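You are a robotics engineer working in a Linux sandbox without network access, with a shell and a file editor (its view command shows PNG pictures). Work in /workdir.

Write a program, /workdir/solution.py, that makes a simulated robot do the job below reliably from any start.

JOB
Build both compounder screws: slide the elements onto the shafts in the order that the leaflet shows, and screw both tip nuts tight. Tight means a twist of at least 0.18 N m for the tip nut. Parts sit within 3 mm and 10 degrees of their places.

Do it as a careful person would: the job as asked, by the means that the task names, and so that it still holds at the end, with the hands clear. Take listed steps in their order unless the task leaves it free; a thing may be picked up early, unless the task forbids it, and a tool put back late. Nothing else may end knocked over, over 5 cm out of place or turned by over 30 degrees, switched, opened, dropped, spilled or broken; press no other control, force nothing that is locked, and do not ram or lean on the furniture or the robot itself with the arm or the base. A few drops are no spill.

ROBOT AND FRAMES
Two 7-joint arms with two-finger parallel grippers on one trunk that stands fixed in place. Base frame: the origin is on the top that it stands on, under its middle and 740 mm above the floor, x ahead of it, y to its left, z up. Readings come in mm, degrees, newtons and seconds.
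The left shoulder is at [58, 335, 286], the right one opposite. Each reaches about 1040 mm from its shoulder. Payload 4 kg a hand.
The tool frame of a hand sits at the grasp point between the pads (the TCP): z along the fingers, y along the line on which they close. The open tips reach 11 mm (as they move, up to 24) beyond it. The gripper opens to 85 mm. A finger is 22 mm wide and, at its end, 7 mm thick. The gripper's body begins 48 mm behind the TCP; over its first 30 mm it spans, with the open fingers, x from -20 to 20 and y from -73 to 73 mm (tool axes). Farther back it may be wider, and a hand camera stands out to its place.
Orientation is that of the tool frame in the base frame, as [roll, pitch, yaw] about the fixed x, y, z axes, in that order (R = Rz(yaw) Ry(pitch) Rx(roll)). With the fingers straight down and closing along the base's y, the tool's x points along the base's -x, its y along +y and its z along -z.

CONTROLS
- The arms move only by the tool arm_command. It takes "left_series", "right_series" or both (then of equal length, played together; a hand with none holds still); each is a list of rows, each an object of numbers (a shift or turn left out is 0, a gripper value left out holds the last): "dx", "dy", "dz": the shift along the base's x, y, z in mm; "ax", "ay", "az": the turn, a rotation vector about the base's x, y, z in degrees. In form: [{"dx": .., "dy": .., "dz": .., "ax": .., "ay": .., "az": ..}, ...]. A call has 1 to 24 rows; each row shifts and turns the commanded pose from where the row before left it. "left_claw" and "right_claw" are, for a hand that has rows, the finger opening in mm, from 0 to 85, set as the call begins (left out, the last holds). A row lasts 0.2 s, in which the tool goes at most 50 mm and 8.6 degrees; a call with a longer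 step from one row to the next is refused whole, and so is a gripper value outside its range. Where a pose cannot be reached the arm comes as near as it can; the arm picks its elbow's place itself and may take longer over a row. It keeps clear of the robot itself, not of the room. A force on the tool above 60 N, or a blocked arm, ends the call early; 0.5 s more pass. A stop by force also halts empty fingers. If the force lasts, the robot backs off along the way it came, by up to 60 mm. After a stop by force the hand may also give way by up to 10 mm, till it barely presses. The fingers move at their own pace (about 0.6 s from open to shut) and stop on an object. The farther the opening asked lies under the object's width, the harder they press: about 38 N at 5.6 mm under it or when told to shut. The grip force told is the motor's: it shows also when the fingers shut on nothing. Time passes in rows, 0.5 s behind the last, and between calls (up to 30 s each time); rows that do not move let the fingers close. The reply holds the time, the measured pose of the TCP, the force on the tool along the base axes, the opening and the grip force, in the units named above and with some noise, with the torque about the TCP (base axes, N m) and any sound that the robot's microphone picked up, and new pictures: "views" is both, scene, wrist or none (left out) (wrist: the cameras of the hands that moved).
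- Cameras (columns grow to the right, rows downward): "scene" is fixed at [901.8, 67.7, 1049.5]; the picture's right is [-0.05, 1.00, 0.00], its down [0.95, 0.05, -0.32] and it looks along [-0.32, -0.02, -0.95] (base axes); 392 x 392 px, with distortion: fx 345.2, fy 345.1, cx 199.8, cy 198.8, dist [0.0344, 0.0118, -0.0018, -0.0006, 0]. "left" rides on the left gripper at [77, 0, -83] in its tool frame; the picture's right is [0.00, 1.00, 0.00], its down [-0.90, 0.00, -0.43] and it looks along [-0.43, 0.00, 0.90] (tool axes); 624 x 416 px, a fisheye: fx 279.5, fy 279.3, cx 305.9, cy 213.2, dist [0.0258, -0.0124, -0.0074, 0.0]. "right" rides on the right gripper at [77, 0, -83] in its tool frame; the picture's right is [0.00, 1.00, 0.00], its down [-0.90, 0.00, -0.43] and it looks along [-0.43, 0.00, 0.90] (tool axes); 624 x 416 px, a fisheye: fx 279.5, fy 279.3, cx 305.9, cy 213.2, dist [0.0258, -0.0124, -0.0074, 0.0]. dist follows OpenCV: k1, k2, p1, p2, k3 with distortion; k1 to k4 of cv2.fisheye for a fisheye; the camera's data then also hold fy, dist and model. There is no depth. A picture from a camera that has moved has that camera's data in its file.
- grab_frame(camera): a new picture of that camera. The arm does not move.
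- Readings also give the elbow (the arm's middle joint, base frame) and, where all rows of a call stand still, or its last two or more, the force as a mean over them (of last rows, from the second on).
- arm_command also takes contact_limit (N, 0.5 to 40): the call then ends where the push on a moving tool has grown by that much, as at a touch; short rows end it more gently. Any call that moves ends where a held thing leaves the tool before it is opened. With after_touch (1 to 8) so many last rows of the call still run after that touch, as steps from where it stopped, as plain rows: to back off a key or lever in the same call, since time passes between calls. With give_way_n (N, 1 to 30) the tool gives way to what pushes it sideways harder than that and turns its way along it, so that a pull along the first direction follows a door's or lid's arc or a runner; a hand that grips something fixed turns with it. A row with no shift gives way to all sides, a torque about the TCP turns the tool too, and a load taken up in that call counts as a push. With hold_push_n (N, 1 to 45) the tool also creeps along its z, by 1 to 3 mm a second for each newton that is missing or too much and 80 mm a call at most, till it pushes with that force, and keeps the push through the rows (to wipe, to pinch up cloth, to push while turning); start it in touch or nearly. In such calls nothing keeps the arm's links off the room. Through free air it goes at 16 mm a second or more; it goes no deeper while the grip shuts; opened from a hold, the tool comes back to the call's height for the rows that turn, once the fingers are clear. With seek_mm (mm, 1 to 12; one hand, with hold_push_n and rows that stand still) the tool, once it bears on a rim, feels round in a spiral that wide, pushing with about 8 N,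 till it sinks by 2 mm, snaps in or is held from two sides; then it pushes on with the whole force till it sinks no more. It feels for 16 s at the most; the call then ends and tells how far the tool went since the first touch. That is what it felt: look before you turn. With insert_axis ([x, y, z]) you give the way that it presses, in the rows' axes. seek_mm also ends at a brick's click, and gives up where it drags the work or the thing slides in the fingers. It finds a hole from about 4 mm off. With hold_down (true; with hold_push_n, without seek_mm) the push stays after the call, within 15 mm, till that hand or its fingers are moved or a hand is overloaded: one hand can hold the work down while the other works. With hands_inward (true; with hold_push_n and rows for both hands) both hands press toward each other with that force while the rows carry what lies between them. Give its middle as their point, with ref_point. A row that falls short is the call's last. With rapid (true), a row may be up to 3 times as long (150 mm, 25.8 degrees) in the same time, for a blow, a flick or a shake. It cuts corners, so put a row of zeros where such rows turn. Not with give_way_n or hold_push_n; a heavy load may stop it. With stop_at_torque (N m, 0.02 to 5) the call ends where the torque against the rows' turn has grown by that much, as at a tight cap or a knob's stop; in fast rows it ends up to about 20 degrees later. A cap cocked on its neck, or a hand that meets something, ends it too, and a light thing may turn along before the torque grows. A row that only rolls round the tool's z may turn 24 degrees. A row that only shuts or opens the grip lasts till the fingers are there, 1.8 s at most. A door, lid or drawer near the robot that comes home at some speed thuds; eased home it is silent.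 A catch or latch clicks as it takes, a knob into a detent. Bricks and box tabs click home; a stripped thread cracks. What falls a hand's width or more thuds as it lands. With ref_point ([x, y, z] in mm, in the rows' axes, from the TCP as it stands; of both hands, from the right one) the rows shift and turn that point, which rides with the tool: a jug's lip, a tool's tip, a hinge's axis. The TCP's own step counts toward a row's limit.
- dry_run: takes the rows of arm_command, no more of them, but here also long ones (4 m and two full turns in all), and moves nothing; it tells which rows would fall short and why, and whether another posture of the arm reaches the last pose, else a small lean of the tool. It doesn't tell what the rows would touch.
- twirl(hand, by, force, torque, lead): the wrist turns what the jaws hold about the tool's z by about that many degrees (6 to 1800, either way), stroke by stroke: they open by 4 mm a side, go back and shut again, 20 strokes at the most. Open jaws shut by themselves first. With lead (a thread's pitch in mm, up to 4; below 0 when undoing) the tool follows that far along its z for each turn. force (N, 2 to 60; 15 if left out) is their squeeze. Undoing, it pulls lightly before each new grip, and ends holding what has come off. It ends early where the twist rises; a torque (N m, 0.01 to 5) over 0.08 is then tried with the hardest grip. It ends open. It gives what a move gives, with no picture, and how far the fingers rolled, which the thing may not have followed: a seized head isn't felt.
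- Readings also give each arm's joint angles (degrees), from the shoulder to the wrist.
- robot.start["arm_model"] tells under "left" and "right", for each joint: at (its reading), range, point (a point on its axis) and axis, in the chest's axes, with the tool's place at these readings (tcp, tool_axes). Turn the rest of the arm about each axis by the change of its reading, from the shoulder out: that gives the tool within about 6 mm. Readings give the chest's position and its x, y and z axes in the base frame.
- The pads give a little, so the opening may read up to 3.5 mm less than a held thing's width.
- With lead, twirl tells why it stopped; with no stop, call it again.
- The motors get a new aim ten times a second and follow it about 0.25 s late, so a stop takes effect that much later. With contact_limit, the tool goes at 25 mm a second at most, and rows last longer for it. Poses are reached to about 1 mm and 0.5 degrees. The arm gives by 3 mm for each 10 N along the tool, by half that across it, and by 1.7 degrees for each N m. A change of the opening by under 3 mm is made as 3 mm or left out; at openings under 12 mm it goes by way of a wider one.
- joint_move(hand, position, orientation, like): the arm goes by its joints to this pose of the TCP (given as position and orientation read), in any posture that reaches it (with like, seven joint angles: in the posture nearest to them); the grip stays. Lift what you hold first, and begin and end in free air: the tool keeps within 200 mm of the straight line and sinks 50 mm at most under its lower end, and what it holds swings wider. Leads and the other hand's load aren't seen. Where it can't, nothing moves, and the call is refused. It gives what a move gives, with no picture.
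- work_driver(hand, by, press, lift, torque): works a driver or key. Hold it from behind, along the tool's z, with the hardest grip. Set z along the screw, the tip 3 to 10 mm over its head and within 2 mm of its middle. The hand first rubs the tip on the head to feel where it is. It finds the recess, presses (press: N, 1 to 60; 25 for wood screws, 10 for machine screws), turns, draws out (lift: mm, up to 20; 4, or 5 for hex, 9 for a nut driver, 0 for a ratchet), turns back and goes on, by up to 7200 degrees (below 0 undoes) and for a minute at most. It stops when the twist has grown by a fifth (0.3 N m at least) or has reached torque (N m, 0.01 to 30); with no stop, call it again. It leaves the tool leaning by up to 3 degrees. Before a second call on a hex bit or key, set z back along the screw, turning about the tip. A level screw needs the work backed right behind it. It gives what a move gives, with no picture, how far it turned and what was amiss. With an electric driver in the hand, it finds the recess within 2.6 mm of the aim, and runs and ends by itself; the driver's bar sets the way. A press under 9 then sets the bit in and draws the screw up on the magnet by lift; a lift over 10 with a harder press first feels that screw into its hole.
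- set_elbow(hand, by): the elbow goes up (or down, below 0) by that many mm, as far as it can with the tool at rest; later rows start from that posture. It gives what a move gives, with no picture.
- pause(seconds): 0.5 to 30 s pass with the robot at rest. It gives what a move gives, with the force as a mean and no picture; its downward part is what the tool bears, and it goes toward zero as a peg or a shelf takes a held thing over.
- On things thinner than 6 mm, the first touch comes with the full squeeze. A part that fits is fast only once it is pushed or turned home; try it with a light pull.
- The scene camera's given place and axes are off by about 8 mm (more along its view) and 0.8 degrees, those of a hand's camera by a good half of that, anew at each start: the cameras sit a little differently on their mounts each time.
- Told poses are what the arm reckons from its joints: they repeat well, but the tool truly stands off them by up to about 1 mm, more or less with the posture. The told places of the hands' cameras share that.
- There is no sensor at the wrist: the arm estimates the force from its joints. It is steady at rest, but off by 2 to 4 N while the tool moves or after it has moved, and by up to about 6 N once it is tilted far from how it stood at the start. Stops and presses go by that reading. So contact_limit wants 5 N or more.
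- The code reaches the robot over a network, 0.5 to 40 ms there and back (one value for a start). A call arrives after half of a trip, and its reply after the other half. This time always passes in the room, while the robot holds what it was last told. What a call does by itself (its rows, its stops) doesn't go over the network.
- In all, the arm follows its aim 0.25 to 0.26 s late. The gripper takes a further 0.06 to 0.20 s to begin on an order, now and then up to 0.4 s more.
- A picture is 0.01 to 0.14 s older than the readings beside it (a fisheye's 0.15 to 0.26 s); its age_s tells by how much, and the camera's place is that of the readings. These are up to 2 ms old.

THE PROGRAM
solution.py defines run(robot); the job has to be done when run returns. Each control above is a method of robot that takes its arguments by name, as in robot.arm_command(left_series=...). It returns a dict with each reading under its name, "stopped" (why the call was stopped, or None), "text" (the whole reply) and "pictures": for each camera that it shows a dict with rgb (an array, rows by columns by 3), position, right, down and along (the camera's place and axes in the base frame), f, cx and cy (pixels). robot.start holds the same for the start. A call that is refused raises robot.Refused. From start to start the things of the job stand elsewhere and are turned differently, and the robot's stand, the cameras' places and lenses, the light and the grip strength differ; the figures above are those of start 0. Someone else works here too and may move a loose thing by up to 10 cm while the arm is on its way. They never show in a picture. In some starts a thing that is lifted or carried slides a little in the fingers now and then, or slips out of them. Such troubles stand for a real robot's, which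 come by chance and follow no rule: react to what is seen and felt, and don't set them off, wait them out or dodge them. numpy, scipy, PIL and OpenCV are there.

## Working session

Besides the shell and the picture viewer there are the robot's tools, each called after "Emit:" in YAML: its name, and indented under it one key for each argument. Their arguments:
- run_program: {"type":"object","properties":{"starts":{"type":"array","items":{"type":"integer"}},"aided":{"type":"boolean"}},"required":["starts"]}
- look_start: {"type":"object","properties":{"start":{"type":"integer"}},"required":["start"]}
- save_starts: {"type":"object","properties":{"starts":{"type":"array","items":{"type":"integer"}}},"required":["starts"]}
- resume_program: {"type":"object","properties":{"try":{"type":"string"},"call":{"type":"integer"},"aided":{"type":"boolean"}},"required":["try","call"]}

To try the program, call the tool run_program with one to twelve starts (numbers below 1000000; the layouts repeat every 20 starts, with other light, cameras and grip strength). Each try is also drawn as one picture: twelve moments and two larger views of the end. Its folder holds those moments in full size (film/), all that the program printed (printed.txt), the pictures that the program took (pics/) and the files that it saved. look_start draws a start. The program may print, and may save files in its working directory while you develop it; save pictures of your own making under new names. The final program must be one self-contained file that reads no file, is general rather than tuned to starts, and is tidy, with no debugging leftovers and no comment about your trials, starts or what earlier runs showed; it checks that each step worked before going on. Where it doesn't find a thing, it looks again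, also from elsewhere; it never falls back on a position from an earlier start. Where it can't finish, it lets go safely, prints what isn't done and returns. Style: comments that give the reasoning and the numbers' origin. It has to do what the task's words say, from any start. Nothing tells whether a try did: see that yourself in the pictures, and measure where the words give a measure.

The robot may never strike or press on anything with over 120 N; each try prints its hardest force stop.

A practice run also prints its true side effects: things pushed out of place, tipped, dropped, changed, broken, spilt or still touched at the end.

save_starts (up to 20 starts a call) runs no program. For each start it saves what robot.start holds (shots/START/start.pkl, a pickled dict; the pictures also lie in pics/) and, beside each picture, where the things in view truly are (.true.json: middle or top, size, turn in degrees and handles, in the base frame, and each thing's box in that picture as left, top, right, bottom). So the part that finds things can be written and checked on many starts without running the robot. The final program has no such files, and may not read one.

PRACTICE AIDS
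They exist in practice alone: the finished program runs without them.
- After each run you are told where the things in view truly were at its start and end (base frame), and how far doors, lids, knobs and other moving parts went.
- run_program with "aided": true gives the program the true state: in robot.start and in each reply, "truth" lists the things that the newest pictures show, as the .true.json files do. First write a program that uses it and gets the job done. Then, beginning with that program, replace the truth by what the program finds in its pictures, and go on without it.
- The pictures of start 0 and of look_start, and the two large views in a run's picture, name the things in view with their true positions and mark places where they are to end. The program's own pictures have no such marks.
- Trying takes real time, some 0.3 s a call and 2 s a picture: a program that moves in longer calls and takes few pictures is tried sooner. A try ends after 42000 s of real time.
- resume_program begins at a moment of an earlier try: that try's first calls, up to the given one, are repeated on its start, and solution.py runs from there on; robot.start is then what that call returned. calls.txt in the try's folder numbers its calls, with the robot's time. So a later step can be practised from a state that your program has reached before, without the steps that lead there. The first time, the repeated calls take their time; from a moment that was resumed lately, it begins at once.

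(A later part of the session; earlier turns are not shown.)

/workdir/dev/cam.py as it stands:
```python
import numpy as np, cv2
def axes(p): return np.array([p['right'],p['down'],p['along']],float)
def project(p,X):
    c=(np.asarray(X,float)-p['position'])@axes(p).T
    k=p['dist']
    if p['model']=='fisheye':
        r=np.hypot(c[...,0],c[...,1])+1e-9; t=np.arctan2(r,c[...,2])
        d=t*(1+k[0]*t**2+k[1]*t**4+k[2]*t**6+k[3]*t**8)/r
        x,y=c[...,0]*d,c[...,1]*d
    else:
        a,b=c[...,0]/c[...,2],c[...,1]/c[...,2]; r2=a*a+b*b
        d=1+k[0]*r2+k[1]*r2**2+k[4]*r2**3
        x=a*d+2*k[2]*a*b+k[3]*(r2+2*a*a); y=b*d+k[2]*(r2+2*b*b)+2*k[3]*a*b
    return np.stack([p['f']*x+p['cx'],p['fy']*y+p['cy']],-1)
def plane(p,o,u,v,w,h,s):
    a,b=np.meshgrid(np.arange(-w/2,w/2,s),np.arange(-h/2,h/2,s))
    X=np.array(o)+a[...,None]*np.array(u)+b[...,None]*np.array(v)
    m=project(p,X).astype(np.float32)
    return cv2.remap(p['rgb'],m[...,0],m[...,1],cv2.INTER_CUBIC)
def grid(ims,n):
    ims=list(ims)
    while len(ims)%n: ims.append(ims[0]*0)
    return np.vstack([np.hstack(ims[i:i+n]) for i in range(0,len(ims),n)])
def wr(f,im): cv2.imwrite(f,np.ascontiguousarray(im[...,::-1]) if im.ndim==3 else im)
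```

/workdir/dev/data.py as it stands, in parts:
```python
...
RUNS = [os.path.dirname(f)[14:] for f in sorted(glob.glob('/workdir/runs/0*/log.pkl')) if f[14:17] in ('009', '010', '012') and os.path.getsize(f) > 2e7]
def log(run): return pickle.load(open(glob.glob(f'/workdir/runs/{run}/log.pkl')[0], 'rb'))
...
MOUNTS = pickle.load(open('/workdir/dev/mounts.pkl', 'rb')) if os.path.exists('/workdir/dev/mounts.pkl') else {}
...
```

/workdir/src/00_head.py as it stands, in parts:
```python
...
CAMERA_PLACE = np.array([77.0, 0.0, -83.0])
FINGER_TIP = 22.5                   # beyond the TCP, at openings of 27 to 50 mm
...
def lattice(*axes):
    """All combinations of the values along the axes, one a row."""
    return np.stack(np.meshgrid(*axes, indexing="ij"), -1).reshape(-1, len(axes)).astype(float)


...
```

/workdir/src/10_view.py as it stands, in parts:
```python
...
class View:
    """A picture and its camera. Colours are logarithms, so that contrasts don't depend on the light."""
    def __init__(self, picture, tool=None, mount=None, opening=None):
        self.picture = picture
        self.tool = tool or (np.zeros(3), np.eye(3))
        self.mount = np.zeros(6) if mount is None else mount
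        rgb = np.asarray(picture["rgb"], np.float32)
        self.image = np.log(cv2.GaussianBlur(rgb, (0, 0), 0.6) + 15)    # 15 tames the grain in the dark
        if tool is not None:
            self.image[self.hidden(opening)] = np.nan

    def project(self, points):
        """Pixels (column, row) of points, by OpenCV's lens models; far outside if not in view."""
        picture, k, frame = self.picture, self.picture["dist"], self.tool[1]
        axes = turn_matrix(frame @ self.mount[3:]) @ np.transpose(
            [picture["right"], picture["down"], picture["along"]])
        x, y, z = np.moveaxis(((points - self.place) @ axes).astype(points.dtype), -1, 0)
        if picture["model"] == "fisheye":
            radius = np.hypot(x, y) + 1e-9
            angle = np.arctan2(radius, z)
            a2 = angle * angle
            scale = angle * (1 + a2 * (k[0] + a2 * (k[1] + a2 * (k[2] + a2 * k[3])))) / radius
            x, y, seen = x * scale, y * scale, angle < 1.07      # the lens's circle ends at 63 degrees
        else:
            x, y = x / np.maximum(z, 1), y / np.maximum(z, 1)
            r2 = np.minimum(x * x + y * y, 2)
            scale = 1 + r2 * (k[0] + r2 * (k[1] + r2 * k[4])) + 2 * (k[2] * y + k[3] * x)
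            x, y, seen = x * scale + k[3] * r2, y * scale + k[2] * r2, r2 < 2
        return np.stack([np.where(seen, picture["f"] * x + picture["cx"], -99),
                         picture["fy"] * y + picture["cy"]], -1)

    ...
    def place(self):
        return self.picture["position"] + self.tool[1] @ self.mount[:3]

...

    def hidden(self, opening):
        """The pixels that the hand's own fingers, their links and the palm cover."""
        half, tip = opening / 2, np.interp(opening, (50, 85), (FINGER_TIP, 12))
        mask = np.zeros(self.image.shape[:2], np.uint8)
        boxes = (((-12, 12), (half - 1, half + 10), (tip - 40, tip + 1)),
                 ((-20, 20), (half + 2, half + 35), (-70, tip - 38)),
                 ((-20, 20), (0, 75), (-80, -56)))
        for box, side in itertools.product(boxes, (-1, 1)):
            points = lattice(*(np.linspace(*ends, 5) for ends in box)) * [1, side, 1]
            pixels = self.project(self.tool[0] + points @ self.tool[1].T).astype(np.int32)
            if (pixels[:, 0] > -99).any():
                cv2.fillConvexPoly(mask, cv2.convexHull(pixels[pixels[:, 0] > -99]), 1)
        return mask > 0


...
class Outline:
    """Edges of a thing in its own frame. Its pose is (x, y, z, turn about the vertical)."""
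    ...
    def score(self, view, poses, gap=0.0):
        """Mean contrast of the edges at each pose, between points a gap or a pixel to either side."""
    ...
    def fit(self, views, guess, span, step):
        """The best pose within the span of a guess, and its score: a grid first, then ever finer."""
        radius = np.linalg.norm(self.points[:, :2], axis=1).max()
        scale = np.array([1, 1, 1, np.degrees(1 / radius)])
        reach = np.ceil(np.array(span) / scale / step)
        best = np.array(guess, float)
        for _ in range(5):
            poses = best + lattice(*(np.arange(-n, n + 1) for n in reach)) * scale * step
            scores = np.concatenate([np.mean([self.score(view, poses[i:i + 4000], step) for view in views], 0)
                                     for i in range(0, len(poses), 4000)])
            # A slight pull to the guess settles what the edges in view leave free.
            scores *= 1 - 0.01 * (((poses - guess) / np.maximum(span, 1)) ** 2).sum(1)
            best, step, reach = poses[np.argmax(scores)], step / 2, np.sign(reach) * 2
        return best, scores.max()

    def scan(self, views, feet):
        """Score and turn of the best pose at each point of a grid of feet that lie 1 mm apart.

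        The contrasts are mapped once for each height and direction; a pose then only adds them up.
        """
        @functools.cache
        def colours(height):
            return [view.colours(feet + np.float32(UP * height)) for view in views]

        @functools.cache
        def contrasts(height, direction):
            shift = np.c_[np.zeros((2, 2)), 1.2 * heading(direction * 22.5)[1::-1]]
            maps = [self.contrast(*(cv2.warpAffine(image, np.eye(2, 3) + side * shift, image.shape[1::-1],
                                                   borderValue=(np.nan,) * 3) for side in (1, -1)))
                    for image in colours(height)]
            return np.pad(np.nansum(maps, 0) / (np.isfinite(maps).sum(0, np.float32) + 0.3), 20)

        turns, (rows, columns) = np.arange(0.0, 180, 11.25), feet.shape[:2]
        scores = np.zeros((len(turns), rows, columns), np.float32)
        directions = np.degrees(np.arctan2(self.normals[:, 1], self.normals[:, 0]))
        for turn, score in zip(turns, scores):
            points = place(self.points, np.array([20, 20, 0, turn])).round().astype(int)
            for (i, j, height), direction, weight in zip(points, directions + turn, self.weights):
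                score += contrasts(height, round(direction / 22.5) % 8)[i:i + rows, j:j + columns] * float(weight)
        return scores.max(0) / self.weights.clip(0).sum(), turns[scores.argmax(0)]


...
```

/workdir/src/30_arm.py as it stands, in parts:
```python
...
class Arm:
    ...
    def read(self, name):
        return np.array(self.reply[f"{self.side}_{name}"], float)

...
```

```bash
cd /workdir && python - <<'E'
s=open('src/10_view.py').read()
s=s.replace('''        self.mount = np.zeros(6) if mount is None else mount
''','''        self.mount = np.zeros(6) if mount is None else mount
        # A hand camera's place is reckoned from the tool's, so that what it finds suits the tool's readings.
        self.origin = picture["position"] if tool is None else tool[0] + tool[1] @ CAMERA_PLACE
''').replace('return self.picture["position"] + self.tool[1] @ self.mount[:3]','return self.origin + self.tool[1] @ self.mount[:3]')
open('src/10_view.py','w').write(s)
E
time python dev/calib_truth.py; python /tmp/a.py | tail -8
```

```text
t25 l [-0.   2.7 -2.3 -0.  -0.3 -0. ] 0.71 0.48 0.49 0.49 [-0.9  2.7  3.7  0.  -0.2 -0.1 -0.4 -0.4 -6.1 -0.1]
t25 r [-1.  -1.6 -3.5  0.1 -0.   0.2] 1.13 0.52 0.52 0.48 [-1.3 -0.8 -2.7  0.2 -0.   0.1 -0.9 -0.4 -0.6 -0. ]
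116 l [-2.5  2.1 -5.2 -0.1 -0.3  0.2] 1.11 0.43 0.4 0.39 [-2.3  0.9 -5.2 -0.3 -0.3  0.1 -0.7  0.8  0.7 -0.2]
116 r [ 3.9  5.1  4.7 -0.3 -0.  -0.5] 0.95 0.44 0.43 0.4 [ 4.5  5.9  5.7 -0.1 -0.2 -0.4 -0.8 -0.3 -1.2 -0.1]
t46 l [-1.8  3.1  2.6 -0.4  0.2 -0.4] 0.52 0.5 0.45 0.43 [-1.6  3.4  2.4 -0.3  0.2 -0.3  0.  -0.2 -0.1  0.2]
t46 r [-6.4 -4.9  5.8 -0.1  0.1 -0.3] 0.64 0.45 0.44 0.46 [-6.2 -4.7  7.2 -0.1  0.  -0.3 -0.4  0.1 -1.1 -0. ]
t67 l [ 2.3  5.1  4.1  0.  -0.4 -0.1] 0.62 0.5 0.48 0.47 [ 2.3  4.7  0.  -0.  -0.3 -0.2  0.4 -0.1  3.5  0.3]
t67 r [-0.8 -1.8 -2.6 -0.2 -0.2  0.4] 0.84 0.49 0.49 0.45 [-1.2 -1.7 -5.  -0.2 -0.1  0.5  0.4 -0.5  2.7  0. ]
141 l [-4.3 -4.3 14.  -0.4 -0.7 -0.1] 0.74 0.46 0.42 0.39 [-5.9 -4.1 16.1 -0.4 -0.4 -0.1  0.1 -0.5 -1.3 -0.4]
141 r [-3.5  0.4  1.3 -0.3  0.1 -0.2] 0.58 0.55 0.55 0.55 [-3.3  0.6  1.3 -0.3  0.1 -0.2  0.   0.1 -0.3  0.1]
162 l [ 4.5  0.8 -2.3 -0.5 -0.6  0. ] 1.08 0.45 0.45 0.44 [ 3.4  1.5 -4.5 -0.3 -0.3  0.2 -0.3 -0.9  1.9  0. ]
162 r [ 0.3 -3.2 -0.2 -0.7  0.1  1. ] 1.02 0.55 0.55 0.64 [ 0.9 -3.3 -0.7 -0.8  0.   1.   0.  -0.7  0.9  0. ]
183 l [-0.7 -0.2 -5.6 -0.3 -0.6  0. ] 0.61 0.39 0.4 0.38 [-0.2 -0.3 -8.  -0.3 -0.6  0.   0.   0.4  1.8  0.1]
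183 r [-0.8 -2.2  5.1  0.5 -0.4 -0. ] 0.63 0.55 0.49 0.55 [-0.5 -2.3  5.   0.5 -0.4 -0.   0.2  0.1 -0.4  0.3]
204 l [ 2.9  1.6 -3.4  0.3 -0.4  0.1] 1.18 0.48 0.46 0.48 [ 4.1  1.  -2.7  0.2 -0.7  0.1  0.2 -1.   0.2 -0.1]
204 r [ 4.1  1.6 -3.2 -0.3 -0.8 -0.3] 0.8 0.61 0.61 0.6 [ 3.8  2.  -3.5 -0.2 -0.7 -0.2  0.5  0.4 -0.1  0.1]
228 l [-1.7 -2.2  5.8  0.1 -0.2  0.3] 0.53 0.52 0.5 0.5 [-2.1 -2.3  5.2  0.1 -0.1  0.3 -0.   0.   1.2 -0.2]
228 r [-0.3  0.2  1.9 -0.3 -0.5  0.2] 3.23 3.33 1.77 0.51 [-0.1  0.2  0.8 -0.3 -0.4  0.2  0.1  0.2  0.8  1.6]
249 l [ 6.4  3.6  2.4 -0.1 -0.1  0.3] 0.56 0.48 0.5 0.51 [ 6.1  3.1  4.3 -0.2 -0.   0.2 -0.1  0.3 -2.1  0.1]
249 r [-3.2  0.   5.7 -0.1  0.2 -0.5] 0.6 0.47 0.47 0.48 [-3.4 -0.   5.9 -0.1  0.3 -0.5 -0.  -0.3  0.1 -0.1]
270 l [-0.3  0.9 -1.3 -0.  -0.3 -0.5] 0.7 0.48 0.48 0.46 [ 0.2  1.4  1.9  0.1 -0.5 -0.5  0.2 -0.5 -3.   0. ]
270 r [-3.7 -0.3  1.4  0.4 -0.8  0.1] 0.79 0.49 0.48 0.47 [-3.1 -0.8 -1.6  0.3 -0.7 -0.   0.4 -0.4  2.   0.6]
291 l [-1.9 -1.1  5.3  0.4 -0.3 -0.2] 1.11 0.65 0.65 0.6 [-3.1 -1.3  2.9  0.4  0.  -0.2 -0.4  0.8  2.4 -0. ]
291 r [-3.   2.5 -2.8 -0.4  0.2 -0.1] 0.73 0.44 0.44 0.44 [-2.2  2.7 -2.8 -0.4  0.  -0.1  0.1  0.5 -0.2  0.1]
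313 l [  4.8  -2.9 -10.3  -0.1  -0.5   0. ] 0.49 0.35 0.32 0.32 [ 5.1 -3.  -8.4 -0.2 -0.6 -0.   0.2 -0.1 -2.1  0.2]
313 r [-3.7  2.2 -2.7 -0.4  0.1  0.3] 1.21 0.37 0.38 0.34 [ -2.2   1.1   8.4  -0.5  -0.3   0.1  -1.2   0.2 -11.   -0.1]
334 l [ 5.1 -0.8 -1.5  0.  -0.  -0.4] 0.69 0.54 0.54 0.53 [ 6.4 -1.2 -3.6 -0.1 -0.3 -0.4  0.6  0.   2.   0.1]
334 r [-1.4 -4.3 11.5 -0.   0.  -0.3] 0.53 0.45 0.43 0.46 [-1.7 -4.  11.2  0.   0.1 -0.3  0.3 -0.1  0.4 -0.1]
270 r [ 0.26  0.1  -1.37  9.59  5.61  0.03  0.49] [0.9 1.4 0.5 0.3 5.3 0.5 0.1]
291 l [-0.73  0.35  1.8   9.69  3.12  0.17  0.56] [2.  1.8 0.2 0.4 0.1 0.7 0.1]
291 r [-0.35  0.13 -0.06  9.65  2.91  0.07  0.56] [1.2 0.9 0.4 0.3 5.2 0.4 0.1]
313 l [-1.68  0.16  3.91  9.38  5.36 -0.05  0.44] [2.5 2.3 0.3 0.7 5.5 1.1 0.1]
313 r [-0.11 -0.03 -0.66  9.46  8.   -0.2   0.37] [3.8 1.5 0.3 3.1 6.3 0.2 0.3]
334 l [-0.09  0.16  2.18  9.48  2.94 -0.04  0.62] [2.  2.2 0.5 0.1 5.3 0.3 0.2]
334 r [-0.91 -0.09  0.59  9.54  3.13  0.06  0.54] [1.  1.4 0.5 0.2 5.4 0.2 0.1]
[-0.38  0.1   0.45  9.5   4.9  -0.09  0.51] [0.88 0.18 1.71 0.11 1.73 0.1  0.05]
real	1m49.969s
user	1m46.877s
sys	0m0.778s
```

```bash
cd /workdir && python - <<'E'
s=open('src/10_view.py').read()
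a=s.index('        rgb = np.asarray(picture["rgb"]'); b=s.index('    def project')
s=s[:a]+'''        self.opening = opening

    @functools.cached_property
    def image(self):
        rgb = np.asarray(self.picture["rgb"], np.float32)
        image = np.log(cv2.GaussianBlur(rgb, (0, 0), 0.6) + 15)     # 15 tames the grain in the dark
        if self.opening is not None:
            image[self.hidden()] = np.nan
        return image

    def with_tool_at(self, position, axes, opening=None):
        """The same picture as if the tool stood elsewhere, for things that ride with the tool."""
        turned = {name: axes @ (self.picture[name] @ self.tool[1]) for name in ("right", "down", "along")}
        return View({**self.picture, **turned}, (position, axes), self.mount, opening)

'''+s[b:]
s=s.replace('''    def hidden(self, opening):''','''    def hidden(self):''').replace("half, tip = opening / 2, np.interp(opening, (50, 85), (FINGER_TIP, 12))","half, tip = self.opening / 2, np.interp(self.opening, (50, 85), (FINGER_TIP, 12)) - 1")
s=s.replace("((-12, 12), (half - 1, half + 10), (tip - 40, tip + 1))","((-11, 11), (half - 0.5, half + 9), (tip - 40, tip))")
a=s.index('        best = np.array(guess, float)'); b=s.index('    def scan')
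s=s[:a]+'''        best, finest = np.array(guess, float), step / 16
        for attempt in range(12):
            offsets = lattice(*(np.arange(-n, n + 1) for n in reach))
            poses = best + offsets * scale * step
            scores = np.concatenate([np.mean([self.score(view, poses[i:i + 4000], step) for view in views], 0)
                                     for i in range(0, len(poses), 4000)])
            # A slight pull to the guess settles what the edges in view leave free.
            scores -= 0.01 * abs(scores) * (((poses - guess) / np.maximum(span, 1)) ** 2).sum(1)
            best, reach = poses[np.argmax(scores)], np.sign(reach) * 2
            if attempt == 0 or abs(offsets[np.argmax(scores)]).max() < 2:
                step /= 2
            if step < finest:
                break
        return best, scores.max()

'''+s[b:]
open('src/10_view.py','w').write(s)
E
cat > /tmp/a.py <<'E'
import sys; sys.path.insert(0,'dev')
from data import *
def dark_edge(inner, outer): return np.tanh((outer-inner).mean(-1)/1.0)
def tips(half,tip,w=9.5,th=8):
    E=[((-w,0,0),(w,0,0),(0,-1,0)),((w,0,0),(w,th,0),(.8,0,.6)),((w,th,0),(w,th,-8),(0,1,0)),((-w,0,0),(-w,0,-30),(0,-1,0))]
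    P=np.vstack([(np.linspace(a,b,12)[1:-1]+[0,half,tip])*[1,s,1] for a,b,n in E for s in(-1,1)])
    N=np.vstack([np.tile(np.array(n)*[1,s,1],(10,1)) for a,b,n in E for s in(-1,1)])
    return Outline(P,N,np.ones(len(P)),dark_edge)
D=[];E=[]; O=tips(42.5,10)
for r in RUNS:
    L=log(r)
    for cam in('left','right'):
        P=[p for p in L if p['tag'] in('survey',) and p['cam']==cam]
        V=lambda m:[View(p,p['tool'],m).with_tool_at(np.zeros(3),np.eye(3)) for p in P]
        f,s=O.fit(V(np.zeros(6)),np.zeros(4),(15,15,24,0),2.5); D.append(-f[:3]-MOUNTS[r,cam][:3])
        one=[O.fit([v],np.zeros(4),(15,15,24,0),2.5)[0] for v in V(np.zeros(6))]
        E.append(-O.fit(V(MOUNTS[r,cam]),np.zeros(4),(15,15,24,0),2.5)[0][:3])
        print(r[-3:],cam[0],MOUNTS[r,cam].round(1),D[-1].round(1),E[-1].round(1),np.ptp(one,axis=0)[:3].round(1),s.round(2))
print(np.median(D,0),np.std(D,0),np.median(E,0),np.std(E,0))
E
time python /tmp/a.py
```

```text
t25 l [-0.9  2.7 -2.4  0.  -0.2 -0.1] [ 1.2 -0.  -0.9] [ 1.4 -0.3 -0.6] [4.2 2.2 5.5] 0.37
t25 r [-1.3 -0.8 -3.3  0.2 -0.   0.1] [ 0.6 -0.7  0.7] [ 0.5 -0.2  0.8] [0.2 0.3 0.3] 0.36
116 l [-2.3  0.9 -4.5 -0.3 -0.3  0.1] [ 0.3  0.5 -1. ] [ 0.8  0.2 -0.6] [0.5 0.5 0.3] 0.35
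116 r [ 4.5  5.9  4.5 -0.1 -0.2 -0.4] [ 0.5  0.6 -0.8] [ 0.8 -0.2 -0.6] [4.4 4.7 5.6] 0.29
t46 l [-1.6  3.4  2.3 -0.3  0.2 -0.3] [0.5 0.8 0.1] [ 0.3 -0.2 -0.3] [0.2 0.3 0.3] 0.39
t46 r [-6.2 -4.7  6.1 -0.1  0.  -0.3] [ 0.6  0.3 -0.1] [ 0.5 -0.2 -0.2] [0.5 0.3 0.5] 0.33
t67 l [ 2.3  4.7  3.5 -0.  -0.3 -0.2] [ 3.8 -1.4 -5.1] [ 0.3 -0.  -0. ] [4.2 1.6 5.3] 0.27
t67 r [-1.2 -1.7 -2.2 -0.2 -0.1  0.5] [ 0.1 -0.3  0.1] [0.3 0.2 0.3] [4.2 2.5 4.8] 0.38
141 l [-5.9 -4.1 14.8 -0.4 -0.4 -0.1] [ 0.9  0.9 -0.9] [ 1.4  0.3 -0.3] [4.1 2.5 5.3] 0.32
141 r [-3.3  0.6  0.9 -0.3  0.1 -0.2] [0.5 0.7 0. ] [ 0.3 -0.2 -0. ] [0.2 0.2 0. ] 0.4
162 l [ 3.4  1.5 -2.6 -0.3 -0.3  0.2] [-0.   0.2 -0.7] [ 0.3 -0.2 -0.3] [0.6 0.5 0.3] 0.34
162 r [ 0.9 -3.3  0.3 -0.8  0.   1. ] [-0.1 -0.7 -0.1] [ 0.2 -0.2  0.3] [2.  1.2 1.9] 0.25
183 l [-0.2 -0.3 -6.1 -0.3 -0.6  0. ] [-1.3  0.6  0. ] [ 3.6  2.2 -4.7] [0.3 0.3 0.2] 0.36
183 r [-0.5 -2.3  4.6  0.5 -0.4 -0. ] [-0.4 -0.8  0.1] [ 0.2 -0.2  0.6] [0.2 0.2 0.5] 0.35
204 l [ 4.1  1.  -2.5  0.2 -0.7  0.1] [-1.2 -0.8 -0.6] [-0.2 -0.3  0.5] [4.1 4.5 5.5] 0.25
204 r [ 3.8  2.  -3.6 -0.2 -0.7 -0.2] [-0.4  0.7 -1.7] [ 0.6 -0.  -0.5] [4.5 1.9 5.9] 0.31
228 l [-2.1 -2.3  6.4  0.1 -0.1  0.3] [ 0.7 -0.8 -0.9] [ 0.9 -0.2 -0.8] [3.9 1.9 4.8] 0.37
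228 r [-0.1  0.2  1.6 -0.3 -0.4  0.2] [-4.4  0.1  6.3] [-3.8 -0.2  6.7] [0.5 0.3 0.2] 0.33
249 l [ 6.1  3.1  2.2 -0.2 -0.   0.2] [ 0.5 -0.2  0.1] [ 0.5 -0.   0.2] [4.5 2.  4.7] 0.34
249 r [-3.4 -0.   6.  -0.1  0.3 -0.5] [ 1.1  0.8 -0.3] [ 0.6 -0.2 -0.6] [0.3 0.5 0.2] 0.35
270 l [ 0.2  1.4 -1.1  0.1 -0.5 -0.5] [-0.4  0.5 -0.7] [ 0.5 -0.2 -0. ] [4.1 2.5 5.8] 0.42
270 r [-3.1 -0.8  0.4  0.3 -0.7 -0. ] [-1.9 -0.6  0.6] [-0.8 -0.2  1.6] [0.2 0.2 0.2] 0.36
291 l [-3.1 -1.3  5.3  0.4  0.  -0.2] [ 0.7 -0.5 -0.9] [ 0.8 -0.3 -0.9] [3.9 2.  5.2] 0.31
291 r [-2.2  2.7 -3.1 -0.4  0.  -0.1] [ 0.4  0.7 -0.2] [ 0.3 -0.  -0.2] [0.3 0.5 0.5] 0.36
313 l [  5.1  -3.  -10.6  -0.2  -0.6  -0. ] [-0.9  0.4 -0.2] [ 0.2 -0.   0.6] [0.2 0.2 0.3] 0.34
313 r [-2.2  1.1 -2.7 -0.5 -0.3  0.1] [0.1 0.8 0.3] [ 0.3 -0.   0.6] [7.5 2.3 5.3] 0.33
334 l [ 6.4 -1.2 -1.6 -0.1 -0.3 -0.4] [-0.6  0.8 -1.9] [-0.2 -0.  -1.4] [0.3 0.  0.3] 0.42
334 r [-1.7 -4.  11.6  0.   0.1 -0.3] [ 0.8  0.3 -0.4] [ 0.6 -0.2 -0.5] [0.2 0.  0. ] 0.36
[ 0.37  0.31 -0.28] [1.32 0.66 1.65] [ 0.39 -0.16 -0.16] [1.08 0.45 1.66]
real	0m23.332s
user	0m18.626s
sys	0m2.454s
```

```bash
cd /workdir && sed -i 's/(15,15,24,0),2.5/(15,13,24,0),1.3/g; s/one=\[.*/one=np.zeros((1,4))/' /tmp/a.py && time python /tmp/a.py | cut -c1-120 | tail -30
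```

```text
t25 l [-0.9  2.7 -2.4  0.  -0.2 -0.1] [ 1.1 -0.1 -0.8] [ 1.4 -0.2 -0.6] [0. 0. 0.] 0.37
t25 r [-1.3 -0.8 -3.3  0.2 -0.   0.1] [ 0.5 -0.7  0.7] [ 0.5 -0.2  0.8] [0. 0. 0.] 0.37
116 l [-2.3  0.9 -4.5 -0.3 -0.3  0.1] [ 0.3  0.5 -1. ] [ 0.7  0.2 -0.6] [0. 0. 0.] 0.35
116 r [ 4.5  5.9  4.5 -0.1 -0.2 -0.4] [ 0.6  0.6 -0.9] [ 0.8 -0.2 -0.6] [0. 0. 0.] 0.29
t46 l [-1.6  3.4  2.3 -0.3  0.2 -0.3] [0.5 0.8 0.1] [ 0.3 -0.2 -0.2] [0. 0. 0.] 0.39
t46 r [-6.2 -4.7  6.1 -0.1  0.  -0.3] [ 0.6  0.4 -0.1] [ 0.5 -0.2 -0.1] [0. 0. 0.] 0.33
t67 l [ 2.3  4.7  3.5 -0.  -0.3 -0.2] [-0.1  0.4 -0.4] [ 0.3 -0.  -0. ] [0. 0. 0.] 0.41
t67 r [-1.2 -1.7 -2.2 -0.2 -0.1  0.5] [ 0.1 -0.4  0.1] [0.3 0.2 0.2] [0. 0. 0.] 0.38
141 l [-5.9 -4.1 14.8 -0.4 -0.4 -0.1] [ 0.9  1.  -0.9] [ 1.4  0.2 -0.3] [0. 0. 0.] 0.33
141 r [-3.3  0.6  0.9 -0.3  0.1 -0.2] [ 0.5  0.7 -0. ] [ 0.3 -0.2 -0.1] [0. 0. 0.] 0.4
162 l [ 3.4  1.5 -2.6 -0.3 -0.3  0.2] [-0.   0.1 -0.8] [ 0.4 -0.2 -0.3] [0. 0. 0.] 0.34
162 r [ 0.9 -3.3  0.3 -0.8  0.   1. ] [-0.1 -0.6 -0.1] [ 0.2 -0.2  0.3] [0. 0. 0.] 0.25
183 l [-0.2 -0.3 -6.1 -0.3 -0.6  0. ] [-1.3  0.6 -0.1] [-0.3 -0.   0.8] [0. 0. 0.] 0.36
183 r [-0.5 -2.3  4.6  0.5 -0.4 -0. ] [-0.4 -0.9  0.1] [ 0.2 -0.2  0.6] [0. 0. 0.] 0.35
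204 l [ 4.1  1.  -2.5  0.2 -0.7  0.1] [-1.3 -0.9 -0.5] [-0.1 -0.2  0.4] [0. 0. 0.] 0.25
204 r [ 3.8  2.  -3.6 -0.2 -0.7 -0.2] [-0.5  0.7 -1.6] [ 0.7 -0.  -0.6] [0. 0. 0.] 0.32
228 l [-2.1 -2.3  6.4  0.1 -0.1  0.3] [ 0.6 -0.7 -0.9] [ 0.8 -0.1 -0.6] [0. 0. 0.] 0.37
228 r [-0.1  0.2  1.6 -0.3 -0.4  0.2] [-4.3  0.   6.2] [-3.8 -0.1  6.7] [0. 0. 0.] 0.33
249 l [ 6.1  3.1  2.2 -0.2 -0.   0.2] [ 0.6 -0.1 -0. ] [ 0.6 -0.1  0.1] [0. 0. 0.] 0.34
249 r [-3.4 -0.   6.  -0.1  0.3 -0.5] [ 1.1  0.8 -0.3] [ 0.7 -0.2 -0.6] [0. 0. 0.] 0.35
270 l [ 0.2  1.4 -1.1  0.1 -0.5 -0.5] [-0.3  0.6 -0.7] [ 0.4 -0.2 -0. ] [0. 0. 0.] 0.42
270 r [-3.1 -0.8  0.4  0.3 -0.7 -0. ] [-1.9 -0.6  0.6] [-0.8 -0.2  1.5] [0. 0. 0.] 0.36
291 l [-3.1 -1.3  5.3  0.4  0.  -0.2] [ 0.7 -0.6 -0.9] [ 0.7 -0.3 -1. ] [0. 0. 0.] 0.31
291 r [-2.2  2.7 -3.1 -0.4  0.  -0.1] [ 0.4  0.8 -0.2] [ 0.3 -0.  -0.2] [0. 0. 0.] 0.37
313 l [  5.1  -3.  -10.6  -0.2  -0.6  -0. ] [-0.8  0.3 -0.2] [ 0.1 -0.   0.6] [0. 0. 0.] 0.34
313 r [-2.2  1.1 -2.7 -0.5 -0.3  0.1] [-0.   0.7  0.3] [ 0.3 -0.   0.6] [0. 0. 0.] 0.33
334 l [ 6.4 -1.2 -1.6 -0.1 -0.3 -0.4] [-0.6  0.7 -1.9] [-0.2 -0.  -1.5] [0. 0. 0.] 0.43
334 r [-1.7 -4.  11.6  0.   0.1 -0.3] [ 0.8  0.3 -0.3] [ 0.7 -0.2 -0.5] [0. 0. 0.] 0.36
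[ 0.22  0.36 -0.25] [1.1  0.6  1.37] [ 0.37 -0.16 -0.08] [0.91 0.13 1.41]
real	1m3.786s
user	0m57.670s
sys	0m4.839s
```

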